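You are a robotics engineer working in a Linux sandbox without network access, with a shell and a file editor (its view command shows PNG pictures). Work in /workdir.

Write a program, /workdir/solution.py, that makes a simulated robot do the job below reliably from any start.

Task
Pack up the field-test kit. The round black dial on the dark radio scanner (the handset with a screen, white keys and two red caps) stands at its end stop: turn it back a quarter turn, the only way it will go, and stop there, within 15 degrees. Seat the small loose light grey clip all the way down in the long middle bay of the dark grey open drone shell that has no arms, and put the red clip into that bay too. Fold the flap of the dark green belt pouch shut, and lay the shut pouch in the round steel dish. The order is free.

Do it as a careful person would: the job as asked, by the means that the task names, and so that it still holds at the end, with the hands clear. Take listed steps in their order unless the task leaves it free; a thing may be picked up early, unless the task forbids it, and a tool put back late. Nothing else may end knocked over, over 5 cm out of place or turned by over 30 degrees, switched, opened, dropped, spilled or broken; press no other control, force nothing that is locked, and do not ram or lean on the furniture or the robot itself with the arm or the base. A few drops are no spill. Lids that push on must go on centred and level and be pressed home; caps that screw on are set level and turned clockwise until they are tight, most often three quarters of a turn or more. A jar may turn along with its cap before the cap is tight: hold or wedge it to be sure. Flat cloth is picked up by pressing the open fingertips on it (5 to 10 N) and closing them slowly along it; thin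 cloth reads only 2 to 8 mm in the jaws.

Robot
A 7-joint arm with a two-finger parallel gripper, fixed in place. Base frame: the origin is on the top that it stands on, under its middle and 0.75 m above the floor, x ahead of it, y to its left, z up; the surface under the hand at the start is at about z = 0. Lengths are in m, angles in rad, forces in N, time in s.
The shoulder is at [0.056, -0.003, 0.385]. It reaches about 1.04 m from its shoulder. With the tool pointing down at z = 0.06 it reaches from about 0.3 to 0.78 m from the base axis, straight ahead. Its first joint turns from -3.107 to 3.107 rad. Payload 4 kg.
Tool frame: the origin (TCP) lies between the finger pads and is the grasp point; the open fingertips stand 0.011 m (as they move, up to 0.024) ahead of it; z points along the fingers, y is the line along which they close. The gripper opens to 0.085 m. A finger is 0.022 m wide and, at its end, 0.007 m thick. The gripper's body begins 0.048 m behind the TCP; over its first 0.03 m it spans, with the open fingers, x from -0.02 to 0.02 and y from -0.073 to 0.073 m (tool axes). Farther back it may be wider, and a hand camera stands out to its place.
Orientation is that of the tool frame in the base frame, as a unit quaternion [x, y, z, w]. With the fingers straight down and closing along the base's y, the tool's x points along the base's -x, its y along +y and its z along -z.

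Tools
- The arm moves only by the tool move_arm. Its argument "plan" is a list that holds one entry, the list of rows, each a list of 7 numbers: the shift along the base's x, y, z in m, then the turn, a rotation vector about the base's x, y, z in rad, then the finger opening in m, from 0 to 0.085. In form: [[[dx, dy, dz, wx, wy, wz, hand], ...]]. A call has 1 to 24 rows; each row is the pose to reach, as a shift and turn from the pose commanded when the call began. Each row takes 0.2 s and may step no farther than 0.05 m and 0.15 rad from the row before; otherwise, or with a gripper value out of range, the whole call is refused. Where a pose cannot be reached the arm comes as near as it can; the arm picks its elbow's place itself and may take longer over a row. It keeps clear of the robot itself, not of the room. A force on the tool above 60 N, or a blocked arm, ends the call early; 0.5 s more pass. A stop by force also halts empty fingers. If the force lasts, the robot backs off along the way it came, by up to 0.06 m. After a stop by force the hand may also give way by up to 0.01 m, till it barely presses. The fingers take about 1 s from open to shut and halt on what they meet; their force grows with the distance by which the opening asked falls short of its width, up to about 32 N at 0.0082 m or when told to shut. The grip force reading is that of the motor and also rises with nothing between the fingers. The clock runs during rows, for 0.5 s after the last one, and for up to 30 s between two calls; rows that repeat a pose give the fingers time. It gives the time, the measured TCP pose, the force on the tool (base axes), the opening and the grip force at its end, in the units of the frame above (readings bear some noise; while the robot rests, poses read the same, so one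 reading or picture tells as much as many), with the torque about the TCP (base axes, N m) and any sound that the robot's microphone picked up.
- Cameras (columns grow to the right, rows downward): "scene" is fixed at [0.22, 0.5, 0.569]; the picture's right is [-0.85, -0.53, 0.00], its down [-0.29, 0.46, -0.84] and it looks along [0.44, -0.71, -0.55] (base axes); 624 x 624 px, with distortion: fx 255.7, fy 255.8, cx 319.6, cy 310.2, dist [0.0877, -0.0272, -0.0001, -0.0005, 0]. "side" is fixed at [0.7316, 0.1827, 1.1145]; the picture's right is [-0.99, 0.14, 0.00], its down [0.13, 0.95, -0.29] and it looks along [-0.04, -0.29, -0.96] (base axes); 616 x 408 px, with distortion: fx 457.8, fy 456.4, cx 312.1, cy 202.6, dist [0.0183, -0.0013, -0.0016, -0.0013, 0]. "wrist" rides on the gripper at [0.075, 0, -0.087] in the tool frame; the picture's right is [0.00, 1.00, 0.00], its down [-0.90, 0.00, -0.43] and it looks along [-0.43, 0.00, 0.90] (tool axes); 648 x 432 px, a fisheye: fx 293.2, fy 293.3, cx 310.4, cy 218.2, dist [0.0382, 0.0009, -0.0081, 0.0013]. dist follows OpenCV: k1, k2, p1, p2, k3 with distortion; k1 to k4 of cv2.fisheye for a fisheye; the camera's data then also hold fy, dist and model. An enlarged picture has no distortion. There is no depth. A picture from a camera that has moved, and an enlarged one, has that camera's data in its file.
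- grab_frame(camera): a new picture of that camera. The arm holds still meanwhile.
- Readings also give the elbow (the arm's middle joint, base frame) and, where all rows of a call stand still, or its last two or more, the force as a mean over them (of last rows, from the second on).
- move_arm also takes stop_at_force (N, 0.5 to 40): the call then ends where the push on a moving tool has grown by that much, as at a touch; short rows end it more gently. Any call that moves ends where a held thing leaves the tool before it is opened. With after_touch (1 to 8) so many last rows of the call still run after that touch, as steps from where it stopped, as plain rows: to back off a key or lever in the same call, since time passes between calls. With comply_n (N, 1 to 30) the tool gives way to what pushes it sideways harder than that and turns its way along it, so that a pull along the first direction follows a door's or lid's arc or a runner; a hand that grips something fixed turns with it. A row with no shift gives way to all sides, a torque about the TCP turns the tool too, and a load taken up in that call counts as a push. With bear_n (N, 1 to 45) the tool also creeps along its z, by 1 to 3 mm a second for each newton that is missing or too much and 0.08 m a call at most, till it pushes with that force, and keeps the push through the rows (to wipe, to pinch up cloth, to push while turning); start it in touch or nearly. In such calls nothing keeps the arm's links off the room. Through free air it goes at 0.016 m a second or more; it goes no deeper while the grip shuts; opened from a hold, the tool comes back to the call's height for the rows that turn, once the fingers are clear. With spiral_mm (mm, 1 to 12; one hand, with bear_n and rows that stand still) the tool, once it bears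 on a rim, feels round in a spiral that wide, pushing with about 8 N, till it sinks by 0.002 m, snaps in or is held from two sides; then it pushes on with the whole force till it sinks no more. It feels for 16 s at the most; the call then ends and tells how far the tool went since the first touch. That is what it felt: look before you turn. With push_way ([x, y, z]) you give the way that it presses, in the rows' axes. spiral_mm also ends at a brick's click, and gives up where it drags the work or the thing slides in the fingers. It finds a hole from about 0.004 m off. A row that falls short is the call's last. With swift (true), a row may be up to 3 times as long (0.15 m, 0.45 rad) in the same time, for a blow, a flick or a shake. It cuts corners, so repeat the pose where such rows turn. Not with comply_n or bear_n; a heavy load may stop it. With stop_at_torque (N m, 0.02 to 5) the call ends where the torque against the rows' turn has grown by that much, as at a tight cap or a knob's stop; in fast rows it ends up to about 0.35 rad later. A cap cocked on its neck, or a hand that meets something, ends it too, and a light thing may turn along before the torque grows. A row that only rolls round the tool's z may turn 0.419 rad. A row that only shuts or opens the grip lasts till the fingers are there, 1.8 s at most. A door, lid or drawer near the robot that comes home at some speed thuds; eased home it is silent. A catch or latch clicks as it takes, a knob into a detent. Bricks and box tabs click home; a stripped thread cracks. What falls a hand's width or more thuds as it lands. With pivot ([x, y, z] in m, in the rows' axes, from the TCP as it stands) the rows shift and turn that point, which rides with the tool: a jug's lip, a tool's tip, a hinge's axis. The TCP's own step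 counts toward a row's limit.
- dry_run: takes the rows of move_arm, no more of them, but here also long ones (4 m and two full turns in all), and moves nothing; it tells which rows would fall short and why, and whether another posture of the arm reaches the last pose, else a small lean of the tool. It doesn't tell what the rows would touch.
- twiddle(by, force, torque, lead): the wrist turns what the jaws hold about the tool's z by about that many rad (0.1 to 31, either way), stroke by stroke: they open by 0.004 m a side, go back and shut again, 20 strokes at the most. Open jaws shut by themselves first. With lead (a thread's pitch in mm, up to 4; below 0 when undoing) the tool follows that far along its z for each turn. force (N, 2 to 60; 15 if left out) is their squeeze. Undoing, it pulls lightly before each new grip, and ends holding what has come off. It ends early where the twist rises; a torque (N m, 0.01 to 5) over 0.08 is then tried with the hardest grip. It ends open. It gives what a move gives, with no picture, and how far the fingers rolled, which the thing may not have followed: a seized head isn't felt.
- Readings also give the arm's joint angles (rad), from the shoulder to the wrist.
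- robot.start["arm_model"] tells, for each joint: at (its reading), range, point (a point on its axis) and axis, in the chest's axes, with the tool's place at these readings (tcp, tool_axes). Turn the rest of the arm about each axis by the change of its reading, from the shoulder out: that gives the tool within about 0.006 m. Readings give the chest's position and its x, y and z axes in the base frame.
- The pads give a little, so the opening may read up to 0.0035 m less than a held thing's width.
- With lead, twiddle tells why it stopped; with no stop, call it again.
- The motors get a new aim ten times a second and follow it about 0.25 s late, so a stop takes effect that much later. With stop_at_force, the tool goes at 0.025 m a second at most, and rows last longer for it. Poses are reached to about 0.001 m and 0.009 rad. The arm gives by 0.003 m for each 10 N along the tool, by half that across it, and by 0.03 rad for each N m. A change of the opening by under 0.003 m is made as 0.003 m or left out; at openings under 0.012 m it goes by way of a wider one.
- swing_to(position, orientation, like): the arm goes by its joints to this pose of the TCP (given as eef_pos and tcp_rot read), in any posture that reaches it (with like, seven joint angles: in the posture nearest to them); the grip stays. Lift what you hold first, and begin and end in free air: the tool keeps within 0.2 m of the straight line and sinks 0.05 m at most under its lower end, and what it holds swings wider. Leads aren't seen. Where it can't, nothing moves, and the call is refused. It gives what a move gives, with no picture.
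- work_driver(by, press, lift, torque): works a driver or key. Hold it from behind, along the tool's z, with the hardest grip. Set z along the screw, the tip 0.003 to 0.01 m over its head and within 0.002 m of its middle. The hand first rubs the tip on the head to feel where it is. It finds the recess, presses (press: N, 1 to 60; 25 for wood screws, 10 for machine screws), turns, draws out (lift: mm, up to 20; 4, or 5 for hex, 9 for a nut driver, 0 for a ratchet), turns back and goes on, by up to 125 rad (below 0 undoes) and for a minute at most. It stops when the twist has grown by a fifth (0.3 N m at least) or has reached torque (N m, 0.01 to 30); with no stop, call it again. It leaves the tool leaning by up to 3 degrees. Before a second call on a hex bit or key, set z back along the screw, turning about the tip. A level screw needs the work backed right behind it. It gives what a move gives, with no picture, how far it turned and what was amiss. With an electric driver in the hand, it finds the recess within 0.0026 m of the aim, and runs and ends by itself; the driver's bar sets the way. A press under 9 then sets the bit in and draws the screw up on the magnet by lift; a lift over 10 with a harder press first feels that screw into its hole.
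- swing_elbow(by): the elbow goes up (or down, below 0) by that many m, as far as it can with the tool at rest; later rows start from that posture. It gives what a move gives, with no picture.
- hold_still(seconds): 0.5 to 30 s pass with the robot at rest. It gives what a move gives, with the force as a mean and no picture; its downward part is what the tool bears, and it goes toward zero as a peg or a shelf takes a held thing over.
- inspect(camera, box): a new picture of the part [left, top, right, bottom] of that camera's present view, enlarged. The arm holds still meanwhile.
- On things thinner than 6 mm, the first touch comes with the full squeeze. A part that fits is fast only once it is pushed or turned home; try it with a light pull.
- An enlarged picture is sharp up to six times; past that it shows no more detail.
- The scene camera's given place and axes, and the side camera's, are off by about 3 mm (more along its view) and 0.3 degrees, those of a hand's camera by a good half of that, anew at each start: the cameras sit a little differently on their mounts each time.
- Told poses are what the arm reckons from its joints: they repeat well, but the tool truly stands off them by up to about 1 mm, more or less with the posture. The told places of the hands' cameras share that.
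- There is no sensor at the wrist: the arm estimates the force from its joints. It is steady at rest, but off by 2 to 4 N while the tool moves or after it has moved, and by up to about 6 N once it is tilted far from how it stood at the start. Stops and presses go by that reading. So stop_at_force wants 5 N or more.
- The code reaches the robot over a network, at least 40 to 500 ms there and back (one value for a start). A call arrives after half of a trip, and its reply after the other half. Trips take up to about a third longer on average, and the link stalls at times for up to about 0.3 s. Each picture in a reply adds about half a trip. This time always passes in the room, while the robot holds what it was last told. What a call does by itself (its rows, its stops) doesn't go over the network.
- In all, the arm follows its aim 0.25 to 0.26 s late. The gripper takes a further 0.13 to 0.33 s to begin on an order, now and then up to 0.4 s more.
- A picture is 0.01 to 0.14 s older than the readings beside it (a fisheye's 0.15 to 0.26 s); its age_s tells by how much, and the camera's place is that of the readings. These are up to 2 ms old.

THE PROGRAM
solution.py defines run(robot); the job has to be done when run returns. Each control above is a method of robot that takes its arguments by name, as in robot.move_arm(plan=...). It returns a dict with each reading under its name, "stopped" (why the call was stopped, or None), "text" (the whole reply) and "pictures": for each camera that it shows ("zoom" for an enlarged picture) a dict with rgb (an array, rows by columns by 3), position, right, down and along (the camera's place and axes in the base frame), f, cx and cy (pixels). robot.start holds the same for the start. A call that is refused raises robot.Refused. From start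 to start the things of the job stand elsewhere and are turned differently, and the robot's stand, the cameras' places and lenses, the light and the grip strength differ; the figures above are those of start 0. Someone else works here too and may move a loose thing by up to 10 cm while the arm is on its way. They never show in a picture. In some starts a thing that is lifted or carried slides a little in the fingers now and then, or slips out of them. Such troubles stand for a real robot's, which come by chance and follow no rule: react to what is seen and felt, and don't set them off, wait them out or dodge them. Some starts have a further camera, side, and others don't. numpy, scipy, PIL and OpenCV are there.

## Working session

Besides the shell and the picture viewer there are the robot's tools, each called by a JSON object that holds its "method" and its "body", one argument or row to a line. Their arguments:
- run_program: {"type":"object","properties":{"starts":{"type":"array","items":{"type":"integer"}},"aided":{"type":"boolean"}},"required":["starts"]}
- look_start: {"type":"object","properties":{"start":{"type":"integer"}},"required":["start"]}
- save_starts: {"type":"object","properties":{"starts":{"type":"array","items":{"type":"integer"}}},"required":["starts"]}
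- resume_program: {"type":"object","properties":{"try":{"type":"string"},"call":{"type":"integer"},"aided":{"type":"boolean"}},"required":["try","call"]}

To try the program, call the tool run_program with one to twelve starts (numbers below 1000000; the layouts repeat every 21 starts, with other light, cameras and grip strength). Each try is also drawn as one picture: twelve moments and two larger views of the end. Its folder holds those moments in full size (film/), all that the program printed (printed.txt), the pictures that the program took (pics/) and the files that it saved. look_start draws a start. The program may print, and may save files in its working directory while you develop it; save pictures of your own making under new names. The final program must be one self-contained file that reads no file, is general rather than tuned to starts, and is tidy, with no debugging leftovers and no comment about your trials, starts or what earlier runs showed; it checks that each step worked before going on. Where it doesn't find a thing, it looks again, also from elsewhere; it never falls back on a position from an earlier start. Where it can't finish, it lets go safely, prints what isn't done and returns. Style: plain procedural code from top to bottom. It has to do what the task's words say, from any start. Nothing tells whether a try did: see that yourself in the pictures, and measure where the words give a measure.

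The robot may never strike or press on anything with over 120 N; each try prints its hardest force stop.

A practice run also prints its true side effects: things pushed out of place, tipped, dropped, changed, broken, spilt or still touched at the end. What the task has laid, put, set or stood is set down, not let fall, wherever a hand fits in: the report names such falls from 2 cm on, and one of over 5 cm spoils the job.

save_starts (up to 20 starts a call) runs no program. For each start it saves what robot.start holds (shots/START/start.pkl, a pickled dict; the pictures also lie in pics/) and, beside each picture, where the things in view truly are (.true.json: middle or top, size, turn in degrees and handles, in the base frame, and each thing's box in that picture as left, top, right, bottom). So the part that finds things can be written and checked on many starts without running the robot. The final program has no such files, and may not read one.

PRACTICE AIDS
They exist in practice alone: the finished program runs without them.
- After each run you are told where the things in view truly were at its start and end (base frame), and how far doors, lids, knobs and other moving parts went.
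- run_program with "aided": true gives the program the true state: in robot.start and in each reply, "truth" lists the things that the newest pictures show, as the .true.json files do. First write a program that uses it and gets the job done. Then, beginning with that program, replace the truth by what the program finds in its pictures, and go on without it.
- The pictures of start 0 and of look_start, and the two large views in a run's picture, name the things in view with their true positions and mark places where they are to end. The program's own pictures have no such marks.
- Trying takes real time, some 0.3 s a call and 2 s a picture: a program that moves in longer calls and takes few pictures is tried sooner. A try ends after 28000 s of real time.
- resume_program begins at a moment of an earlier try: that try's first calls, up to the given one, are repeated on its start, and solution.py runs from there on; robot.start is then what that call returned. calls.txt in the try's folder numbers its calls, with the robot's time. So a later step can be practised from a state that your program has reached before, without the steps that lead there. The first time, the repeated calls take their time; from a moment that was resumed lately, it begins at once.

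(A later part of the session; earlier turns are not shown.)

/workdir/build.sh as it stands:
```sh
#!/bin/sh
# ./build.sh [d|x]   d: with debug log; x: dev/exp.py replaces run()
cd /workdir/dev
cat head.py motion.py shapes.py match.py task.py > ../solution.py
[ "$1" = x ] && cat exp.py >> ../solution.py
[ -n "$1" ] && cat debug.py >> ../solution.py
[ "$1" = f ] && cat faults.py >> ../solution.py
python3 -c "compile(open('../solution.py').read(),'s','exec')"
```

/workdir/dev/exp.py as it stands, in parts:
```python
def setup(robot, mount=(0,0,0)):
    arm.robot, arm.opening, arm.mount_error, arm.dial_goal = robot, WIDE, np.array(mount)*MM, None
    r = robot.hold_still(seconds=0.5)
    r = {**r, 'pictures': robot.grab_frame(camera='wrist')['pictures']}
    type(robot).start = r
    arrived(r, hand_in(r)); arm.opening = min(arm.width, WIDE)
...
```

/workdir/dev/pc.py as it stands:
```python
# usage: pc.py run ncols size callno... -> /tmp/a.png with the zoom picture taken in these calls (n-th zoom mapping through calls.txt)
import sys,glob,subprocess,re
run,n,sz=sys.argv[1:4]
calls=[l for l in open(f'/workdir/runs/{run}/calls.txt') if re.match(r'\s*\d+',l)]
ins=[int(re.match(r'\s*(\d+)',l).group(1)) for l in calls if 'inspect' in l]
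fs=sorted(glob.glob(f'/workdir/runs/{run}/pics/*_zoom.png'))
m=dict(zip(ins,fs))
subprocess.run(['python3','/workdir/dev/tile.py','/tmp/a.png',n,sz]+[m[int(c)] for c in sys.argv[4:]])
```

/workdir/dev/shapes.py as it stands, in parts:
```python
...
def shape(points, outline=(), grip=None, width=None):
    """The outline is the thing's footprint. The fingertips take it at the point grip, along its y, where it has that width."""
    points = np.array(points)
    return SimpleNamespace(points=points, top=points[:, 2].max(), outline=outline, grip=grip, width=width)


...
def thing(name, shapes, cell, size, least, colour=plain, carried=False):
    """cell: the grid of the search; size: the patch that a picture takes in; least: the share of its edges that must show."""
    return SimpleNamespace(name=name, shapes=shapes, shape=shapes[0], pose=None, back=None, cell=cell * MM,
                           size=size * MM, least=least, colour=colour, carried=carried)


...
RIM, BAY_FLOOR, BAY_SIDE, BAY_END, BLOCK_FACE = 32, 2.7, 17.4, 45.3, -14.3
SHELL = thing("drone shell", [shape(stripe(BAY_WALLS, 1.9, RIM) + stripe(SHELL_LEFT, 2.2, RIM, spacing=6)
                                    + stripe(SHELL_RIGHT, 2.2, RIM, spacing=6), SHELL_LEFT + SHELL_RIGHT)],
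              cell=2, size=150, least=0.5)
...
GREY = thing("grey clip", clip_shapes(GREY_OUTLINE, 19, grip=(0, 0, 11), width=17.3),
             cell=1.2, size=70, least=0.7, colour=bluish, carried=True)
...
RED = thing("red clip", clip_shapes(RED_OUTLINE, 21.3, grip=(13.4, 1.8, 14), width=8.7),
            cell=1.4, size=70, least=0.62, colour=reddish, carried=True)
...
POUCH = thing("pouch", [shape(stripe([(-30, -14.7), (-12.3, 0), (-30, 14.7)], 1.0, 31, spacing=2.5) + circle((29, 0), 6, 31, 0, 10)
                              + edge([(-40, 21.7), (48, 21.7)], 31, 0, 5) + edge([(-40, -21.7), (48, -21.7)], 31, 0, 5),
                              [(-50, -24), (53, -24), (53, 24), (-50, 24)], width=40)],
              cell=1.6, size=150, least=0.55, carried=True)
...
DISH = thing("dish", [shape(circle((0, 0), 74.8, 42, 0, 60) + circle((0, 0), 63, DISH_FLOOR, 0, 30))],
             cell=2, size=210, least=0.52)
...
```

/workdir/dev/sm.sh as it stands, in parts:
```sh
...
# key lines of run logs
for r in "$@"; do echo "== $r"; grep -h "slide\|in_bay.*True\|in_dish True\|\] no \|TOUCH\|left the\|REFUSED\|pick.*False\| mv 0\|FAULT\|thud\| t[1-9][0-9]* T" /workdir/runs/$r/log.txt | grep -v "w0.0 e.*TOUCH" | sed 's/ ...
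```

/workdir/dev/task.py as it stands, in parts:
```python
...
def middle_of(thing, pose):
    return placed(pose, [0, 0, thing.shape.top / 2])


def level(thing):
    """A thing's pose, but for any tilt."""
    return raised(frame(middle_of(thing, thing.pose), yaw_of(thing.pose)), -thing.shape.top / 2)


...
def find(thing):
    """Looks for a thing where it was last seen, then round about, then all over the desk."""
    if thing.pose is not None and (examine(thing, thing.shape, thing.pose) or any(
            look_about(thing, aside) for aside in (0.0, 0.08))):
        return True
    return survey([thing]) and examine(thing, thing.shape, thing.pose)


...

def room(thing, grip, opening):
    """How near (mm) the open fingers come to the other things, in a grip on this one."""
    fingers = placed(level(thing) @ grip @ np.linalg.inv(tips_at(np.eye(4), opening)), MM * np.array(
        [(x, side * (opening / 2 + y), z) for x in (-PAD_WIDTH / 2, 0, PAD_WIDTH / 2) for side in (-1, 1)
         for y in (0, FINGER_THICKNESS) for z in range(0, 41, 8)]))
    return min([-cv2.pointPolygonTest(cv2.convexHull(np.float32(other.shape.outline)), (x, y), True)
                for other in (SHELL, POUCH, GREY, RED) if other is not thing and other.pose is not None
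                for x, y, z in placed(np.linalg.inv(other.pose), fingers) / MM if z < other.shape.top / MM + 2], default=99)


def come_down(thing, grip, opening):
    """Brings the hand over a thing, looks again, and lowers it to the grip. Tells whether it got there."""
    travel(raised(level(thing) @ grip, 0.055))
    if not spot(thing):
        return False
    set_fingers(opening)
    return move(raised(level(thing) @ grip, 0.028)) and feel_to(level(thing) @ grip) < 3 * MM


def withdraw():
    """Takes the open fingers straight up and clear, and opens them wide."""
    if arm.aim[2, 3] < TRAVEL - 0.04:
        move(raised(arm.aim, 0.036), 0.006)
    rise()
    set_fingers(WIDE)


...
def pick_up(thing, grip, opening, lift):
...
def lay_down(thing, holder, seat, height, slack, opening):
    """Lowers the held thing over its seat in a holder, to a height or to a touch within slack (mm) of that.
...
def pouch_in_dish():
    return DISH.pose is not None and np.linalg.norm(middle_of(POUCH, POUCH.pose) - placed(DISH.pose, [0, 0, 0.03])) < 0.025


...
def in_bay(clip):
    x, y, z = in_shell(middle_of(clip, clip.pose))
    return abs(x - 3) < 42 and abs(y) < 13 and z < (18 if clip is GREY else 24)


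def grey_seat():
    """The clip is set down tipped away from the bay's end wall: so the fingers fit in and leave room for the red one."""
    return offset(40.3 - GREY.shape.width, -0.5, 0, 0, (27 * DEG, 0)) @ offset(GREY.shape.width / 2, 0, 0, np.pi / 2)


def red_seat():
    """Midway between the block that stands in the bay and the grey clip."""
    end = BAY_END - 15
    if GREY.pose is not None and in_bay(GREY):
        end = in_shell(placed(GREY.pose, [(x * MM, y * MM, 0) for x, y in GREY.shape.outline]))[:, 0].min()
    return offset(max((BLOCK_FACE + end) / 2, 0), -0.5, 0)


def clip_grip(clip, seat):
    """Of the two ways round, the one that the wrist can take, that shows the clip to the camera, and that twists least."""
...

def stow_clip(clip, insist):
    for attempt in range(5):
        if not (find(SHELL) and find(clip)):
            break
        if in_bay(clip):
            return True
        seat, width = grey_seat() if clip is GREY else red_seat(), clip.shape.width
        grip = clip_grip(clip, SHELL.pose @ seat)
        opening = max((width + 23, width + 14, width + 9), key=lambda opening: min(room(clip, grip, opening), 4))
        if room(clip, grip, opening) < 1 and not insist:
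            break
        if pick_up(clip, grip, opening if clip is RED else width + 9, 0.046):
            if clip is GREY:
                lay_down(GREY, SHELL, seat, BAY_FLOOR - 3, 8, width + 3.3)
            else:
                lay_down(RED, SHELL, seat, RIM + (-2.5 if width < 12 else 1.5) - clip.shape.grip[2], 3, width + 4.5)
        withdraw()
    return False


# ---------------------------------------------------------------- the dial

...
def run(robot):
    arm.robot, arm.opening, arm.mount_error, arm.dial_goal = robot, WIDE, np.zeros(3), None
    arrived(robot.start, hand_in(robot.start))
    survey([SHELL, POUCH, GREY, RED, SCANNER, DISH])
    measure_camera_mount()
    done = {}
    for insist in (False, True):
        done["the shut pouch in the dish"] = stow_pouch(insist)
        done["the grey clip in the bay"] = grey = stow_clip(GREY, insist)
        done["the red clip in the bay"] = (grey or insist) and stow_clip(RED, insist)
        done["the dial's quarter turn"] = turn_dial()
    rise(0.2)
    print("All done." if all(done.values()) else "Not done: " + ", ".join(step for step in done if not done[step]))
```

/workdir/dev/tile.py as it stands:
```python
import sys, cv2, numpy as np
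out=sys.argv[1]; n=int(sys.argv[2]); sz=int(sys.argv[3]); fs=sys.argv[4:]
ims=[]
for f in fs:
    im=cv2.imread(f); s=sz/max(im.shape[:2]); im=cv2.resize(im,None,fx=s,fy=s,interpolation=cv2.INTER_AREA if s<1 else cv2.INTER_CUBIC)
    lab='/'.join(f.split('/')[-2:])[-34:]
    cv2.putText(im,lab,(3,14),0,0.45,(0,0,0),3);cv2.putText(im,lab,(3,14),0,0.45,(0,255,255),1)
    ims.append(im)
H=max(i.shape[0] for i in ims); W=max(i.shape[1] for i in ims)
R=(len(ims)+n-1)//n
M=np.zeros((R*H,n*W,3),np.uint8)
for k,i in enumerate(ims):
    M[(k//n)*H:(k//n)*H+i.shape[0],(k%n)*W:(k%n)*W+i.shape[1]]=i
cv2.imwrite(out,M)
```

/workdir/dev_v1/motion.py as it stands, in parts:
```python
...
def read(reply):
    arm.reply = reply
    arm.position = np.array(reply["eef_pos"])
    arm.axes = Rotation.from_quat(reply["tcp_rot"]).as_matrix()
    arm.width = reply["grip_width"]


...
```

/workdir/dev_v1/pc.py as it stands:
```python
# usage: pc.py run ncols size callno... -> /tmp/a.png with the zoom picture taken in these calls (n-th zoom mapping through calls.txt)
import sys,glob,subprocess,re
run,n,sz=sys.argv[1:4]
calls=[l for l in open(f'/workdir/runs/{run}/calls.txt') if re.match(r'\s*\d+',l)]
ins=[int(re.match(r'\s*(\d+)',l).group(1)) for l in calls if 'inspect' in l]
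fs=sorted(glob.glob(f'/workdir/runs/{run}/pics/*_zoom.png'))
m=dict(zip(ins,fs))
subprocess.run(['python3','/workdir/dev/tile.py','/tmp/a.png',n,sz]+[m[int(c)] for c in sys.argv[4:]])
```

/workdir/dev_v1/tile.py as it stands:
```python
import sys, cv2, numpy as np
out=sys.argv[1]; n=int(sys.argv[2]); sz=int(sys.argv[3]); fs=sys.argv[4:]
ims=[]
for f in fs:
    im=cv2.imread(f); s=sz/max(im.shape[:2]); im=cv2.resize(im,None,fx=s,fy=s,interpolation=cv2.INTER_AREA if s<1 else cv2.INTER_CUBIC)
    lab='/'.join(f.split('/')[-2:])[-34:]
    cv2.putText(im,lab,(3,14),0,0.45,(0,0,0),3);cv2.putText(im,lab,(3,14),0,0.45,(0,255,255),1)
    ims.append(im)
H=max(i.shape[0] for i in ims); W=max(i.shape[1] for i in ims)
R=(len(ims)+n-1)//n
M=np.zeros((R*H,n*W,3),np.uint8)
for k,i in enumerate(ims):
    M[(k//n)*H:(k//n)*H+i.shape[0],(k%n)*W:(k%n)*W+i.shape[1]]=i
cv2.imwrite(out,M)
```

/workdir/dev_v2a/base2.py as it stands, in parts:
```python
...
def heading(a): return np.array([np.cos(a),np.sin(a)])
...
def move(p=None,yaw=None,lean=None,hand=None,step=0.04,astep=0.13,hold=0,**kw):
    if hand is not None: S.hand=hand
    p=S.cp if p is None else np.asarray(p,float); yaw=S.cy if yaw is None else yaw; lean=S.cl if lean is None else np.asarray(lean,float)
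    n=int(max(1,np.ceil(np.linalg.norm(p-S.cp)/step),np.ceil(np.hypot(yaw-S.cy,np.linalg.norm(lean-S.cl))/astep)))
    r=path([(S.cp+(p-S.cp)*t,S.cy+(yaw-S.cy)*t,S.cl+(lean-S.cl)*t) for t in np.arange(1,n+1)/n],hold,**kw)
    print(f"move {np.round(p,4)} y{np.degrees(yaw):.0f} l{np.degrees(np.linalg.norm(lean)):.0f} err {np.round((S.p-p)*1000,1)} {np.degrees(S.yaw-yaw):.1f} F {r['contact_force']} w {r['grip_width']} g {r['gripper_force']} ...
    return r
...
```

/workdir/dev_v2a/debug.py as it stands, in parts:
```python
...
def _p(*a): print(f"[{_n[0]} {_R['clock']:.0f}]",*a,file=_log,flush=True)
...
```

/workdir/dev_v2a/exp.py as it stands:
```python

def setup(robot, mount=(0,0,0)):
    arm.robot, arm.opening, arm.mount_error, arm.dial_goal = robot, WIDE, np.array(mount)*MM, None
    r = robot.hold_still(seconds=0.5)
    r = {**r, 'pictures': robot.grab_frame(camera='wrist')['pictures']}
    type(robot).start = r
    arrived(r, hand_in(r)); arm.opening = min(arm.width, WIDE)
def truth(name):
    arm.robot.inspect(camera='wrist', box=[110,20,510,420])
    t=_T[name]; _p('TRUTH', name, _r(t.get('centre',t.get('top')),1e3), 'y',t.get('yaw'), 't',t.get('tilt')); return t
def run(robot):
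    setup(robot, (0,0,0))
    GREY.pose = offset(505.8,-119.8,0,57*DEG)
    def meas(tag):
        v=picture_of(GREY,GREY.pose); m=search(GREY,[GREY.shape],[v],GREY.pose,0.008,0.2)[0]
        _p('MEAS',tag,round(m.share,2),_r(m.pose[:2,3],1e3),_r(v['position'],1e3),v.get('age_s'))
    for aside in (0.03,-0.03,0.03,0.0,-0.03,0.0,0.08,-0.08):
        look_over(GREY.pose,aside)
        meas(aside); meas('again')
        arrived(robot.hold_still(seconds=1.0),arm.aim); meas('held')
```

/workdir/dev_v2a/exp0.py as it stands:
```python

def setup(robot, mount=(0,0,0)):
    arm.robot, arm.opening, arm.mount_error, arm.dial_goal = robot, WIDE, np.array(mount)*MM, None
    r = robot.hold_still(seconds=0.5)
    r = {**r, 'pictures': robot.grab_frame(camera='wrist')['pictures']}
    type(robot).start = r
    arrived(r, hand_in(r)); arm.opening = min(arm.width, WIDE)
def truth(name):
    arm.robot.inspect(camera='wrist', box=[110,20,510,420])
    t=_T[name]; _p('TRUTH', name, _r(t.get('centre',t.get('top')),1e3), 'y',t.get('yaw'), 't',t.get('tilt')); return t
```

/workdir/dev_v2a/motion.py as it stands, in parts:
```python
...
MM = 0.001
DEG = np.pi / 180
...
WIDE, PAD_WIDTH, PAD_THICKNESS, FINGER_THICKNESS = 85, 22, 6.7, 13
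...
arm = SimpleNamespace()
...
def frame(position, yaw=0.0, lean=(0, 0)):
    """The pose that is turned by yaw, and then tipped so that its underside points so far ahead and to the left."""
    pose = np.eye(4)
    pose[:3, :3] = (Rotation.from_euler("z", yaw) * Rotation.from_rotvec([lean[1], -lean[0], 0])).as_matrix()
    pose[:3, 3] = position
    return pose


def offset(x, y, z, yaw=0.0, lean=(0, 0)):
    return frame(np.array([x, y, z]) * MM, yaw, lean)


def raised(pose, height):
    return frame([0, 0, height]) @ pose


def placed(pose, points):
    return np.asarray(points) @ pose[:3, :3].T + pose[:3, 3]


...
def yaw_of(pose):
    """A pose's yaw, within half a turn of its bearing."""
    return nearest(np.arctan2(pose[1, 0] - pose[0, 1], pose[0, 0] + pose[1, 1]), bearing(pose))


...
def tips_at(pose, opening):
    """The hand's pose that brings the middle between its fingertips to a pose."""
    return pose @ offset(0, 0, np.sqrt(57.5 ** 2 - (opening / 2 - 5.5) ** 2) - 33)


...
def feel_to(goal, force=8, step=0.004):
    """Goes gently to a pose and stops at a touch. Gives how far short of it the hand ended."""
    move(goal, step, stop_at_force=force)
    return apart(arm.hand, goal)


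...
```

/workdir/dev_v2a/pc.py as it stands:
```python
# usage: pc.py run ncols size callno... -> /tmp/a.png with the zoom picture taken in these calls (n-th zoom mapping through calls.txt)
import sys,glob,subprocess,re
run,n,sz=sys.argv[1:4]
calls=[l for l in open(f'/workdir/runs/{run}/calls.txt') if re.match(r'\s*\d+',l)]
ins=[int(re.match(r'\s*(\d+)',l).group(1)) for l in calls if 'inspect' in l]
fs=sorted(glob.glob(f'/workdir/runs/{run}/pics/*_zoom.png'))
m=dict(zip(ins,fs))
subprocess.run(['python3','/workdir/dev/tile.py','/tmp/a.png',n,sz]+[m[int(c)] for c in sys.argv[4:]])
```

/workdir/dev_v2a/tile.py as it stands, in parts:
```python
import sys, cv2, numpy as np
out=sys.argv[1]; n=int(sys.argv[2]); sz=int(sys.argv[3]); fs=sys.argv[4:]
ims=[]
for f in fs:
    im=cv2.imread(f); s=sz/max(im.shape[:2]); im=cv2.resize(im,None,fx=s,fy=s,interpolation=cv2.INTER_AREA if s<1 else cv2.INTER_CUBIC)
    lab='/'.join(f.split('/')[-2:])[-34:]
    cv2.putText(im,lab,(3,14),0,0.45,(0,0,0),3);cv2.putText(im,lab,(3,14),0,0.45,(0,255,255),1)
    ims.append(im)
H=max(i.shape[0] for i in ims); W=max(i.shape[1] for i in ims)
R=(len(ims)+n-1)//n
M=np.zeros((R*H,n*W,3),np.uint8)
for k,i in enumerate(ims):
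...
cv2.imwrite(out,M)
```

```bash
cd /workdir; for r in 23 33 34 35; do echo == $r; grep -h "FAULT\|in_bay\|in_dish\|\] no [gprd]\|\] OK [gpr]\|TOUCH\|REFUSED\|pick\| mv 0\|come" runs/023_start$r/log.txt | grep -v "w0.0 e.*TOUCH\|dial" | sed 's/ nominal.*//; s/ J\[[^]]*\]//; s/ grip .*//' | awk '/FAULT drop/{f=1} f' | cut -c1-105 | head -${N:-44}; done
```

```text
== 23
[72 158] FAULT drop pouch 0.96
[88 181] OK pouch s0 0.72 [995.4,46.7,29.6] y-177 t19 T[1000.0,49.0,44.0] y-178.0 t16  
[88 181] in_dish True [-13.0,-6.5,44.3]
[88 181] FAULT shift drone shell [43.4,22.7]
[91 186] no drone shell s0 0.30 [673.5,-32.0,0.0] y49 t0 T[647.0,-63.0,2.0] y-131.0 t  
[97 193] FAULT shift grey clip [43.9,58.0]
[103 200] no grey clip s4 0.11 [603.8,-42.3,7.4] y178 t22 T[539.0,-69.0,10.0] y24.0 t0  
[112 221] OK grey clip s0 0.96 [538.7,-71.1,0.0] y-23 t0 T[539.0,-69.0,10.0] y24.0 t0  
[112 221] in_bay grey clip False [78.5,-76.5,9.5]
[112 221] come grey clip room 27.5
[116 226] OK grey clip s0 0.84 [539.0,-70.6,0.0] y-23 t0 T[539.0,-69.0,10.0] y24.0 t0  
[121 236] pick grey clip True
[122 238] FAULT drop grey clip 0.8
[138 259] OK grey clip s1 0.80 [610.0,-115.7,29.9] y-141 t29 T[613.0,-113.0,38.0] y-12.0 t151  
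[138 259] in_bay grey clip False [60.8,6.6,38.2]
[138 259] come grey clip room 321.6
[142 273] OK grey clip s1 0.65 [610.6,-116.0,29.8] y-142 t29 T[613.0,-113.0,38.0] y-12.0 t151  
[147 282] pick grey clip True
[154 295]  mv 0 [639.0,-72.8,42.6] w17.1 e [-0.2,0.1,7.4] F [0.1,-0.4,-0.1] r 15: TOUCH 
[167 313] OK grey clip s1 0.97 [631.1,-88.4,2.7] y-40 t0 T[633.0,-87.0,12.0] y93.0 t180  
[167 313] in_bay grey clip True [30.9,4.9,12.2]
[176 324] OK red clip s0 0.89 [522.0,-0.2,0.0] y137 t0 T[524.0,-1.0,11.0] y108.0 t0  
[176 324] in_bay red clip False [35.8,-135.5,10.7]
[176 324] in_bay grey clip True [31.1,4.6,12.2]
[176 324] come red clip room 95.7
[180 331] OK red clip s0 0.87 [522.4,0.4,0.0] y137 t0 T[524.0,-1.0,11.0] y108.0 t0  
[185 341] pick red clip True
[186 344] FAULT drop red clip 0.95
[202 366] no red clip s0 0.34 [645.8,-63.3,0.0] y138 t0 T[648.0,-59.0,15.0] y139.0 t90  
[202 366] OK red clip s6 0.71 [645.2,-59.0,11.6] y140 t16 T[648.0,-59.0,15.0] y139.0 t90  
[202 366] in_bay red clip False [-1.9,-0.5,24.8]
[202 366] in_bay grey clip True [31.2,4.7,12.2]
[243 438] FAULT shift dish [27.7,52.8]
[246 443] no dish s0 0.28 [1029.4,100.1,0.0] y-20 t0 T[1013.0,57.0,21.0] y-53.0 t0  
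[258 456] no pouch s0 0.54 [999.4,51.8,29.6] y180 t0 T[1000.0,49.0,44.0] y-178.0 t16  
[258 456] OK pouch s0 0.75 [995.6,46.4,29.9] y-177 t18 T[1000.0,49.0,44.0] y-178.0 t16  
[258 456] in_dish True [-12.9,-6.8,44.7]
[267 468] OK grey clip s1 0.97 [630.8,-88.7,2.7] y-40 t0 T[633.0,-88.0,12.0] y93.0 t180  
[267 468] in_bay grey clip True [31.3,4.8,12.2]
[276 478] OK red clip s6 0.73 [646.6,-58.0,12.0] y-41 t13 T[648.0,-59.0,15.0] y139.0 t90  
[276 478] in_bay red clip False [-2.0,-0.4,25.4]
[276 478] in_bay grey clip True [31.5,4.7,12.2]
[276 478] come red clip room -35.6
[280 488] OK red clip s6 0.71 [646.7,-57.9,12.0] y-41 t13 T[648.0,-59.0,15.0] y139.0 t90  
== 33
[81 152] FAULT drop pouch 0.95
[97 171] OK pouch s0 0.64 [984.7,45.5,32.4] y-178 t24 T[991.0,47.0,45.0] y-178.0 t18  
[97 171] in_dish False [-15.9,-13.8,46.6]
[97 171] come pouch room 99
[101 177] OK pouch s0 0.78 [984.6,45.6,32.5] y-178 t24 T[991.0,47.0,45.0] y-178.0 t18  
[106 186] pick pouch True
[113 194]  mv 0 [997.0,59.4,63.5] w43.6 e [1.4,-0.2,20.9] F [0.2,-1.1,-0.9] r 14: TOUCH 
[117 207]  mv 0 [574.7,-179.8,50.1] w43.2 e [-1.0,0.3,22.4] F [-0.2,-1.1,-1.1] r 19: TOUCH 
[130 225] OK pouch s0 0.78 [580.9,-175.1,0.0] y-147 t0 T[579.0,-177.0,16.0] y-147.0 t0  
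[130 225] in_dish False [-426.2,-235.2,15.5]
[130 225] come pouch room 39.1
[134 234] OK pouch s0 0.84 [580.7,-175.8,0.0] y-147 t0 T[579.0,-177.0,16.0] y-147.0 t0  
[139 243] pick pouch True
[160 275] OK pouch s0 0.75 [1010.5,61.2,14.0] y-177 t0 T[1008.0,60.0,30.0] y-176.0 t0  
[160 275] in_dish True [3.6,1.0,29.5]
[163 279] FAULT shift grey clip [22.0,-72.4]
[169 285] no grey clip s2 0.06 [588.7,-39.6,-8.9] y-127 t4 T[539.0,25.0,10.0] y-86.0 t0  
[178 303] OK grey clip s0 0.96 [537.9,25.6,0.0] y-134 t0 T[539.0,25.0,10.0] y-86.0 t0  
[178 303] in_bay grey clip False [7.6,-140.2,9.5]
[178 303] come grey clip room 40.3
[182 314] OK grey clip s0 0.82 [538.8,26.4,0.0] y-134 t0 T[539.0,25.0,10.0] y-86.0 t0  
[187 322] pick grey clip True
[188 324] FAULT drop grey clip 0.73
[204 345] no grey clip s0 0.46 [626.9,-49.7,8.7] y-130 t9 T[589.0,-14.0,7.0] y166.0 t90  
[213 363] no grey clip s0 0.63 [667.0,-44.1,12.2] y134 t7 T[589.0,-14.0,7.0] y166.0 t90  
[219 372] OK grey clip s3 0.86 [593.4,-13.4,-0.6] y-14 t21 T[589.0,-14.0,7.0] y166.0 t90  
[219 372] in_bay grey clip False [2.3,-75.5,7.6]
[219 372] come grey clip room 16.1
[223 379] OK grey clip s3 0.73 [593.5,-13.6,-0.5] y-14 t21 T[589.0,-14.0,7.0] y166.0 t90  
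[228 388] pick grey clip True
[248 413] no grey clip s3 0.66 [632.4,-77.6,2.7] y-40 t0 T[632.0,-78.0,10.0] y140.0 t90  
[248 413] OK grey clip s3 0.81 [633.7,-78.3,0.7] y139 t15 T[632.0,-78.0,10.0] y140.0 t90  
[248 413] in_bay grey clip True [24.0,-1.9,9.1]
[248 413] FAULT shift drone shell [19.6,36.7]
[251 418] no drone shell s0 0.41 [665.5,-40.4,0.0] y-131 t0 T[647.0,-62.0,2.0] y-130.0 t  
[263 431] OK red clip s0 0.95 [546.6,100.3,0.0] y-9 t0 T[544.0,100.0,11.0] y-39.0 t0  
[263 431] in_bay red clip False [-55.2,-182.1,10.6]
[263 431] in_bay grey clip True [23.7,-1.9,9.1]
[263 431] come red clip room 104.1
[267 442] OK red clip s0 0.86 [547.3,100.1,0.0] y-9 t0 T[544.0,100.0,11.0] y-39.0 t0  
[272 450] pick red clip True
[273 454] FAULT drop red clip 0.77
[289 475] no red clip s5 0.37 [605.3,-22.6,-2.5] y49 t2 T[606.0,-23.0,11.0] y-130.0 t90  
[298 495] OK red clip s6 0.81 [605.5,-23.1,-1.0] y-130 t4 T[606.0,-23.0,11.0] y-130.0 t90  
== 34
[109 205] FAULT drop pouch 0.82
[119 221] FAULT shift pouch [33.0,-13.8]
[125 228] no pouch s0 0.20 [651.2,-684.0,-5.1] y68 t4 T[593.0,-695.0,24.0] y-67.0 t90  
[134 241] no pouch s0 0.33 [591.7,-701.9,15.4] y111 t6 T[593.0,-695.0,24.0] y-67.0 t90  
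[140 251] no pouch s0 0.29 [585.4,-697.0,13.5] y-71 t15 T[593.0,-695.0,24.0] y-67.0 t90  
[149 263] no pouch s0 0.33 [600.5,-715.2,15.5] y113 t8 T[593.0,-695.0,24.0] y-67.0 t90  
[155 272] no pouch s0 0.20 [554.3,-656.6,26.7] y151 t7 T[593.0,-695.0,24.0] y-67.0 t90  
[161 281] no pouch s0 0.26 [608.9,-698.6,6.2] y74 t14 T[593.0,-695.0,24.0] y-67.0 t90  
[161 281] REFUSED swing_to it found no way there; nothing moved
[170 298] no pouch s0 0.42 [416.4,-496.6,0.0] y-176 t0 T[593.0,-695.0,24.0] y-67.0 t90  
[172 299] no pouch s0 0.33 [79.9,-608.4,0.0] y50 t0 T[593.0,-695.0,24.0] y-67.0 t90  
[174 301] no pouch s0 0.29 [441.8,-525.3,0.0] y-33 t0 T[593.0,-695.0,24.0] y-67.0 t90  
[174 301] REFUSED swing_to it found no way there; nothing moved
[183 311] no pouch s0 0.37 [81.3,-607.2,0.0] y51 t0 T[593.0,-695.0,24.0] y-67.0 t90  
[185 313] no pouch s0 0.44 [415.9,-496.6,0.0] y-175 t0 T[593.0,-695.0,24.0] y-67.0 t90  
[187 315] no pouch s0 0.27 [433.1,-527.0,0.0] y-36 t0 T[593.0,-695.0,24.0] y-67.0 t90  
[196 325] no pouch s0 0.34 [407.4,-503.1,0.0] y8 t0 T[593.0,-695.0,24.0] y-67.0 t90  
[198 327] no pouch s0 0.33 [389.2,-535.0,0.0] y-162 t0 T[593.0,-695.0,24.0] y-67.0 t90  
[200 329] no pouch s0 0.25 [356.9,-532.6,0.0] y-137 t0 T[593.0,-695.0,24.0] y-67.0 t90  
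[209 341] no pouch s0 0.32 [528.6,-274.3,0.0] y123 t0 T[593.0,-695.0,24.0] y-67.0 t90  
[211 343] no pouch s0 0.36 [530.6,-285.9,0.0] y-50 t0 T[593.0,-695.0,24.0] y-67.0 t90  
[213 344] no pouch s0 0.35 [517.8,-257.6,0.0] y-47 t0 T[593.0,-695.0,24.0] y-67.0 t90  
[222 358] OK grey clip s0 0.96 [365.3,-395.9,0.0] y-1 t0 T[365.0,-396.0,10.0] y46.0 t0  
[222 358] in_bay grey clip False [41.9,-107.8,9.5]
[222 358] come grey clip room 16.7
[226 364] OK grey clip s0 0.96 [365.2,-396.0,0.0] y-1 t0 T[365.0,-396.0,10.0] y46.0 t0  
[231 373] pick grey clip True
[232 375] FAULT drop grey clip 0.21
[239 386] FAULT shift drone shell [-36.3,-80.6]
[242 390] no drone shell s0 0.10 [379.4,-567.5,0.0] y0 t0 T[413.0,-502.0,2.0] y-176.0 t  
[254 403] OK grey clip s0 0.77 [370.3,-414.2,0.7] y-20 t1 T[370.0,-414.0,10.0] y26.0 t0  
[254 403] in_bay grey clip False [38.2,-89.3,10.2]
[254 403] come grey clip room 18.6
[258 412] OK grey clip s0 0.96 [370.3,-414.3,0.7] y-21 t1 T[370.0,-414.0,10.0] y26.0 t0  
[263 421] pick grey clip True
[270 432]  mv 0 [400.3,-502.4,38.0] w17.2 e [-0.4,-0.5,2.8] F [-0.2,-0.4,2.6] r 15: TOUCH 
[277 443] FAULT shift grey clip [-15.8,-45.3]
[283 449] no grey clip s1 0.43 [366.6,-529.0,10.8] y179 t15 T[385.0,-503.0,12.0] y-39.0 t0  
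[292 468] OK grey clip s0 0.95 [384.0,-502.5,3.1] y-86 t2 T[385.0,-503.0,12.0] y-39.0 t0  
[292 468] in_bay grey clip True [31.2,0.1,12.6]
[301 481] OK red clip s0 0.91 [322.9,-416.7,0.0] y85 t0 T[322.0,-420.0,11.0] y56.0 t0  
[301 481] in_bay red clip False [85.5,-90.3,10.6]
[301 481] in_bay grey clip True [30.9,0.1,12.6]
[301 481] come red clip room 56.7
== 35
[78 175] FAULT drop pouch 0.99
[88 192] FAULT shift pouch [29.3,16.0]
[94 199] OK pouch s0 0.68 [992.7,28.4,16.1] y-178 t8 T[995.0,32.0,30.0] y-178.0 t0  
[94 199] in_dish True [-3.6,-5.4,31.4]
[103 214] OK grey clip s0 0.95 [494.9,-145.2,0.0] y86 t0 T[494.0,-145.0,10.0] y133.0 t0  
[103 214] in_bay grey clip False [163.0,-62.5,9.5]
[103 214] come grey clip room 51.5
[107 224] OK grey clip s0 0.96 [495.2,-146.0,0.0] y86 t0 T[494.0,-145.0,10.0] y133.0 t0  
[112 234] pick grey clip True
[113 237] FAULT drop grey clip 0.47
[129 261] OK grey clip s6 0.76 [558.3,-93.4,0.5] y-173 t2 T[558.0,-93.0,7.0] y7.0 t90  
[129 261] in_bay grey clip False [81.7,-47.7,9.2]
[147 300] FAULT shift scanner [-40.2,11.4]
[185 362] OK pouch s0 0.72 [994.7,30.9,16.1] y-177 t0 T[995.0,32.0,30.0] y-178.0 t0  
[185 362] in_dish True [-3.0,-4.4,31.6]
[194 375] OK grey clip s6 0.87 [559.4,-93.1,-0.1] y-173 t1 T[558.0,-93.0,7.0] y7.0 t90  
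[194 375] in_bay grey clip False [81.2,-47.6,8.5]
[194 375] come grey clip room -6.5
[198 383] OK grey clip s6 0.71 [559.4,-93.3,-0.1] y-173 t1 T[558.0,-93.0,7.0] y7.0 t90  
[201 390]  mv 0 [559.0,-93.5,44.7] w28.3 e [-0.2,-0.1,12.1] F [-1.2,1.0,2.4] r 7: TOUCH a
[201 390] pick grey clip False
[213 407] OK grey clip s6 0.89 [559.3,-93.1,0.0] y-173 t1 T[558.0,-93.0,7.0] y7.0 t90  
[213 407] in_bay grey clip False [81.4,-47.3,8.7]
[213 407] come grey clip room -6.5
[217 416] OK grey clip s6 0.71 [559.4,-93.1,0.0] y-173 t1 T[558.0,-93.0,7.0] y7.0 t90  
[220 423]  mv 0 [559.1,-94.0,44.5] w28.1 e [-0.0,-0.8,11.8] F [-2.1,-0.1,2.9] r 7: TOUCH a
[220 423] pick grey clip False
[232 440] OK grey clip s6 0.95 [559.2,-93.3,0.0] y-173 t0 T[558.0,-93.0,7.0] y7.0 t90  
[232 440] in_bay grey clip False [81.5,-47.2,8.7]
[232 440] come grey clip room -6.3
[236 446] OK grey clip s6 0.71 [559.0,-93.6,0.0] y-173 t0 T[558.0,-93.0,7.0] y7.0 t90  
[239 452]  mv 0 [558.5,-94.1,44.4] w27.6 e [-0.5,-0.5,11.7] F [-0.8,0.3,2.1] r 7: TOUCH a
[239 452] pick grey clip False
[251 470] OK grey clip s6 0.83 [559.4,-93.2,0.3] y-173 t1 T[558.0,-93.0,7.0] y7.0 t90  
[251 470] in_bay grey clip False [81.3,-47.5,9.0]
[251 470] come grey clip room -6.4
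[255 478] OK grey clip s6 0.71 [559.5,-93.2,0.3] y-173 t1 T[558.0,-93.0,7.0] y7.0 t90  
[258 485]  mv 0 [559.1,-93.4,44.3] w28.1 e [-0.2,-0.1,11.3] F [-1.1,-0.2,2.7] r 7: TOUCH a
[258 485] pick grey clip False
[261 490] FAULT shift drone shell [37.3,65.6]
[264 494] no drone shell s0 0.20 [687.0,-15.0,0.0] y-128 t0 T[647.0,-63.0,2.0] y-131.0 t  
[276 511] OK grey clip s6 0.88 [559.4,-93.1,0.1] y-173 t1 T[558.0,-93.0,7.0] y7.0 t90  
[276 511] in_bay grey clip False [81.4,-47.2,8.7]
[276 511] come grey clip room -6.5
```

```bash
cd /workdir; grep -h "red clip" runs/023_start33/log.txt | tail -8 | cut -c1-100; python3 dev/pc.py 023_start34 3 420 128 131 134; cp /tmp/a.png /tmp/b.png; python3 dev/pc.py 023_start35 3 420 129 194 198; python3 -c "
import cv2,numpy as np
a=cv2.imread('/tmp/b.png');b=cv2.imread('/tmp/a.png');w=min(a.shape[1],b.shape[1]);cv2.imwrite('/tmp/a.png',np.vstack([a[:,:w],b[:,:w]]))"
```

```text
[438 702] come red clip room -13.8
[442 708] OK red clip s6 0.79 [605.7,-23.1,-0.9] y-130 t0 T[606.0,-23.0,11.0] y-130.0 t90  
[445 712] pick red clip False grip [0.0,0.0,42.7] y-180 t0 open 30.3
[457 727] OK red clip s6 0.97 [606.0,-22.4,-0.9] y-130 t0 T[606.0,-23.0,11.0] y-130.0 t90  
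[457 727] in_bay red clip False [-0.1,-57.3,12.9]
[457 727] come red clip room -13.7
[461 733] OK red clip s6 0.78 [605.6,-22.9,-0.9] y-130 t0 T[606.0,-23.0,11.0] y-130.0 t90  
[464 738] pick red clip False grip [0.0,0.0,42.7] y-180 t0 open 30.3
```

View /tmp/a.png

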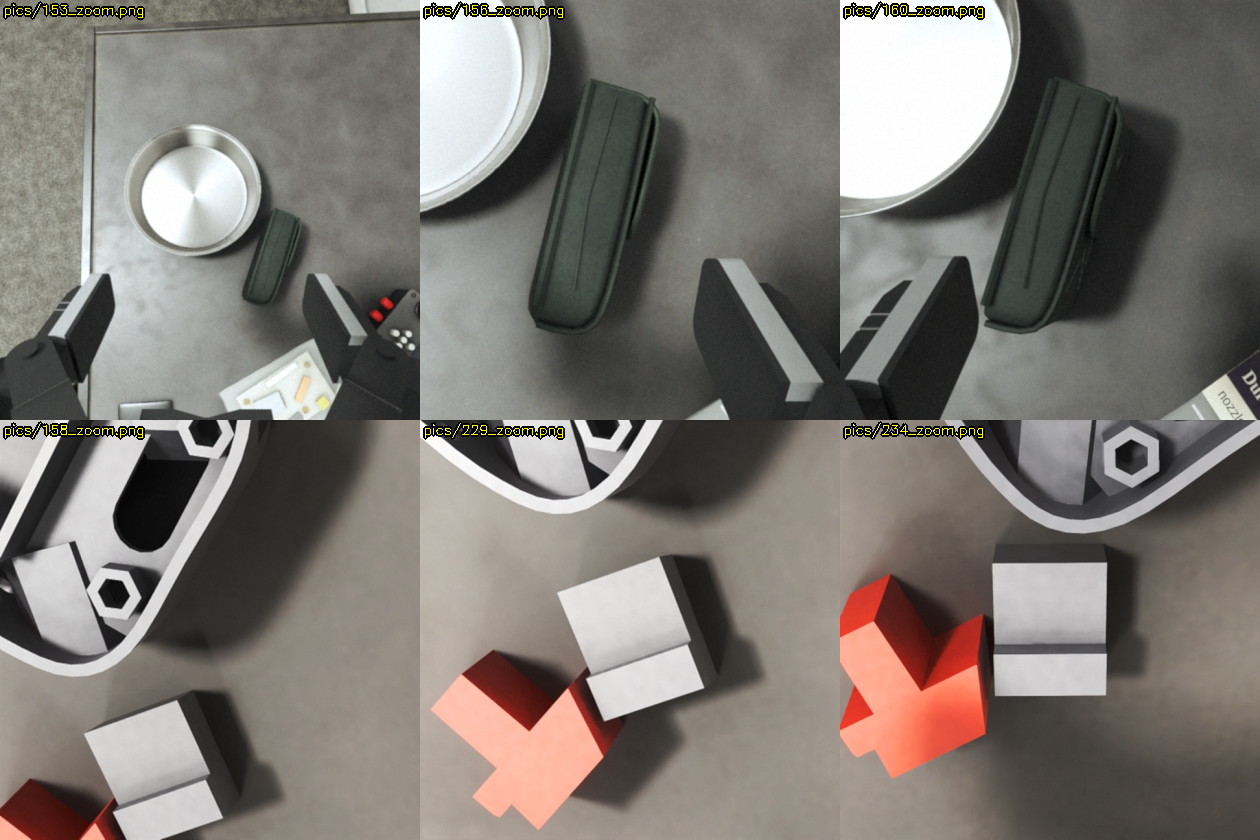

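```bash
cd /workdir; grep -h "come .* clip room" runs/01[79]*/log.txt runs/02[02]*/log.txt | awk '{print $NF}' | sort -n | head -8 | tr '\n' ' '; echo; grep -h "come pouch room" runs/01[79]*/log.txt runs/02[02]*/log.txt | awk '{print $NF}' | sort -n | head -12 | tr '\n' ' '; echo; grep -h "in_dish True" runs/01[79]*/log.txt runs/02[02]*/log.txt | sed 's/.*\[\(.*\)\]/\1/' | awk -F, '{print $3}' | sort -n | uniq -c | tr '\n' ' '
python3 - <<'E'
p='/workdir/dev/task.py'; s=open(p).read()
s=s.replace('''    return DISH.pose is not None and np.linalg.norm(middle_of(POUCH, POUCH.pose) - placed(DISH.pose, [0, 0, 0.03])) < 0.025
''','''    x, y, z = (middle_of(POUCH, POUCH.pose) - DISH.pose[:3, 3]) / MM
    return np.hypot(x, y) < 25 and z < 36
''')
a=s.index("def stow_clip"); b=s.index("# ---------------------------------------------------------------- the dial")
s=s[:a]+'''def draw_clear(clip, grip, opening):
    """Slides a hemmed-in clip to where the fingers have more room, with their shut tips on its top."""
    way = max((heading(angle) for angle in np.arange(0, 360, 30) * DEG),
              key=lambda way: room(clip, offset(*25 * way, 0) @ grip, opening))
    if come_down(clip, tips_at(offset(*4 * way, clip.shape.top / MM + 2, yaw_of(grip)), 0), 0):
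        feel_to(raised(arm.aim, -0.008), 5, 0.002)
        move(raised(arm.aim, -1.5 * MM))
        move(frame(level(clip)[:3, :2] @ way * 25 * MM) @ arm.aim, 0.003)


def stow_clip(clip):
    for attempt in range(6):
        if not (find(SHELL) and find(clip)):
            break
        if in_bay(clip):
            return True
        seat, width = grey_seat() if clip is GREY else red_seat(), clip.shape.width
        grip = clip_grip(clip, SHELL.pose @ seat)
        opening = max((width + 23, width + 14, width + 9), key=lambda opening: min(room(clip, grip, opening), 4))
        if room(clip, grip, opening) < 1 and distance(SHELL, clip.pose[:3, 3]) > 0 and attempt < 4:
            draw_clear(clip, grip, opening)
        elif pick_up(clip, grip, opening if clip is RED else width + 9, 0.046):
            if clip is GREY:
                lay_down(GREY, SHELL, seat, BAY_FLOOR - 3, 8, width + 3.3)
            else:
                lay_down(RED, SHELL, seat, RIM + (-2.5 if width < 12 else 1.5) - clip.shape.grip[2], 3, width + 4.5)
        withdraw()
    return False


'''+s[b:]
s=s.replace("stow_clip(GREY, insist)","stow_clip(GREY)").replace("stow_clip(RED, insist)","stow_clip(RED)")
a=s.index("def room("); b=s.index("def come_down")
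s=s[:a]+'''def distance(thing, point):
    """How far (mm) a point lies beside a thing; far, if it is above it."""
    x, y, z = placed(np.linalg.inv(thing.pose), point) / MM
    if z > thing.shape.top / MM + 2:
        return 99
    return -cv2.pointPolygonTest(np.float32(thing.shape.outline), (x, y), True)


def room(thing, grip, opening):
    """How near (mm) the open fingers come to the other things, in a grip on this one."""
    fingers = placed(level(thing) @ grip @ np.linalg.inv(tips_at(np.eye(4), opening)), MM * np.array(
        [(x, side * (opening / 2 + y), z) for x in (-PAD_WIDTH / 2, 0, PAD_WIDTH / 2) for side in (-1, 1)
         for y in (0, FINGER_THICKNESS) for z in range(0, 41, 8)]))
    others = [other for other in (SHELL, POUCH, GREY, RED) if other is not thing and other.pose is not None]
    return min([distance(other, point) for other in others for point in fingers], default=99)


'''+s[b:]
open(p,'w').write(s)
E
cat dev/exp0.py > dev/exp.py; cat >> dev/exp.py <<'E'
def run(robot):
    setup(robot, MOUNT_)
    SHELL.pose = offset(647.5,-62,0,-131*DEG)
    for c,(p,k) in CL.items():
        T=GREY if c=='g' else RED; T.pose=offset(*p[:3],p[3]*DEG); T.shape=T.shapes[k]
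    _p('GREY',stow_clip(GREY)); _p('RED',stow_clip(RED))
E
cp dev/exp.py /tmp/exp_base.py; grep -h "drone shell.*\] *$" runs/023_start3[35]/log.txt | sed 's/.* t  //'; grep -h "OK red" runs/023_start35/log.txt | head -1
echo "MOUNT_=$(grep -h 'drone shell.*\] *$' runs/023_start35/log.txt | sed 's/.* t  //'); CL={'g':((558.3,-93.4,0,-173),6),'r':((548,-70,0,31),0)}" >> dev/exp.py; ./build.sh x
```

```text
4.4 4.5 9.4 12.7 14.6 14.7 15.1 15.7 
23.7 23.8 27.8 31.1 31.4 31.5 31.7 32.4 32.4 32.5 33.0 33.2 
      1 25.5       1 25.6       1 27.3       1 27.4       1 29.1       1 29.3      60 29.5 [0.6,-0.4,-0.5]
[248 413] FAULT shift drone shell [19.6,36.7]
[0.3,0.6,0.6]
[261 490] FAULT shift drone shell [37.3,65.6]
[15 36] OK red clip s0 0.94 [547.8,-73.8,0.0] y31 t0 T[547.0,-72.0,11.0] y2.0 t0  Traceback (most recent call last):
  File "<string>", line 1, in <module>
    compile(open('../solution.py').read(),'s','exec')
    ~~~~~~~^^^^^^^^^^^^^^^^^^^^^^^^^^^^^^^^^^^^^^^^^^
  File "s", line 823
    [261 490] FAULT shift drone shell [37.3,65.6]; CL={'g':((558.3,-93.4,0,-173),6),'r':((548,-70,0,31),0)}
     ^^^^^^^
SyntaxError: invalid syntax. Perhaps you forgot a comma?
```

{"method": "resume_program", "body": {
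  "try": "023_start35",
  "call": 129,
  "aided": true
}}

```text
start 35: the program crashed; ended at 262 s after 0 calls; force stops 0; side effects: nylon belt pouch was let fall 4 cm into its place; picture: runs/024_start35/film.png
truly, at the start (base frame, m): scanner tuning dial middle [0.847, -0.235, 0.034], turned to 180.0 degrees (shut 0.0, open 180.0); grey printed clip middle [0.494, -0.145, 0.01], turned 133.0 degrees; spare shell bay top [0.647, -0.063, 0.002], turned -131.0 degrees; red printed clip middle [0.547, -0.072, 0.011], turned 2.0 degrees; pouch flap middle [0.522, -0.218, 0.019], turned to -0.0 degrees (shut 93.0, open 0.0); nylon belt pouch middle [0.585, -0.176, 0.016], turned -146.0 degrees; steel parts dish middle [0.998, 0.037, 0.021], turned -66.0 degrees; desktop computer middle [0.237, -0.473, 0.341], turned -178.0 degrees; computer power button middle [0.171, -0.435, 0.147], slid to -0.0 (shut 0.0, open 0.002); earbud case lid middle [0.21, -0.405, 0.066], turned to -0.0 degrees (shut 0.0, open 110.0); monitor riser middle [0.237, -0.453, 0.069], turned -178.0 degrees; earbud case middle [0.188, -0.406, 0.066], turned -178.0 degrees; lid middle [0.493, -0.379, 0.099], turned 155.0 degrees; pocket notebook middle [0.459, -0.399, 0.072], turned -178.0 degrees; f six key middle [0.314, -0.308, 0.01], slid to -0.0 (shut 0.0, open 0.001); f seven key middle [0.296, -0.309, 0.01], slid to -0.0 (shut 0.0, open 0.001)
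truly, at the end (base frame, m): scanner tuning dial middle [0.847, -0.235, 0.034], turned to 180.0 degrees (shut 0.0, open 180.0); grey printed clip middle [0.558, -0.093, 0.007], turned 7.0 degrees; spare shell bay top [0.647, -0.063, 0.002], turned -131.0 degrees; red printed clip middle [0.547, -0.07, 0.011], turned 5.0 degrees; pouch flap middle [0.963, 0.031, 0.041], turned to 93.0 degrees (shut 93.0, open 0.0); nylon belt pouch middle [0.995, 0.032, 0.03], turned -178.0 degrees; steel parts dish middle [0.998, 0.037, 0.021], turned -66.0 degrees; spare drone shell middle [0.64, -0.072, 0.016], turned 180.0 degrees; jumper wire bag middle [0.653, -0.167, 0.001], turned 180.0 degrees; left control key middle [0.437, -0.21, 0.005], slid to -0.0 (shut 0.0, open 0.001); shim bag middle [0.615, -0.244, 0.001], turned 180.0 degrees; left shift key middle [0.44, -0.228, 0.006], slid to -0.0 (shut 0.0, open 0.001); printed socket block middle [0.665, -0.048, 0.017], turned 180.0 degrees; caps lock key middle [0.436, -0.246, 0.007], slid to -0.0 (shut 0.0, open 0.001); function key middle [0.412, -0.211, 0.005], slid to -0.0 (shut 0.0, open 0.001); tab key middle [0.439, -0.264, 0.008], slid to -0.0 (shut 0.0, open 0.001)
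truly, parts that move: scanner tuning dial turns from 0 (shut) to 180 (open) degrees: 180 at the start, 180 to 180 on the way, 180 at the end; pouch flap turns from 93 (shut) to 0 (open) degrees: -0 at the start, -0 to 93 on the way, 93 at the end; computer power button slides from 0 (shut) to 2 (open) mm: -0 at the start, -0 to -0 on the way, -0 at the end; earbud case lid turns from 0 (shut) to 110 (open) degrees: -0 at the start, -0 to -0 on the way, -0 at the end; f six key slides from 0 (shut) to 1 (open) mm: -0 at the start, -0 to -0 on the way, -0 at the end; f seven key slides from 0 (shut) to 1 (open) mm: -0 at the start, -0 to -0 on the way, -0 at the end; left control key slides from 0 (shut) to 1 (open) mm: -0 at the start, -0 to -0 on the way, -0 at the end; left shift key slides from 0 (shut) to 1 (open) mm: -0 at the start, -0 to -0 on the way, -0 at the end
Traceback (most recent call last):
  File "solution.py", line 823
    [261 490] FAULT shift drone shell [37.3,65.6]; CL={'g':((558.3,-93.4,0,-173),6),'r':((548,-70,0,31),0)}
     ^^^^^^^
SyntaxError: invalid syntax. Perhaps you forgot a comma?
```

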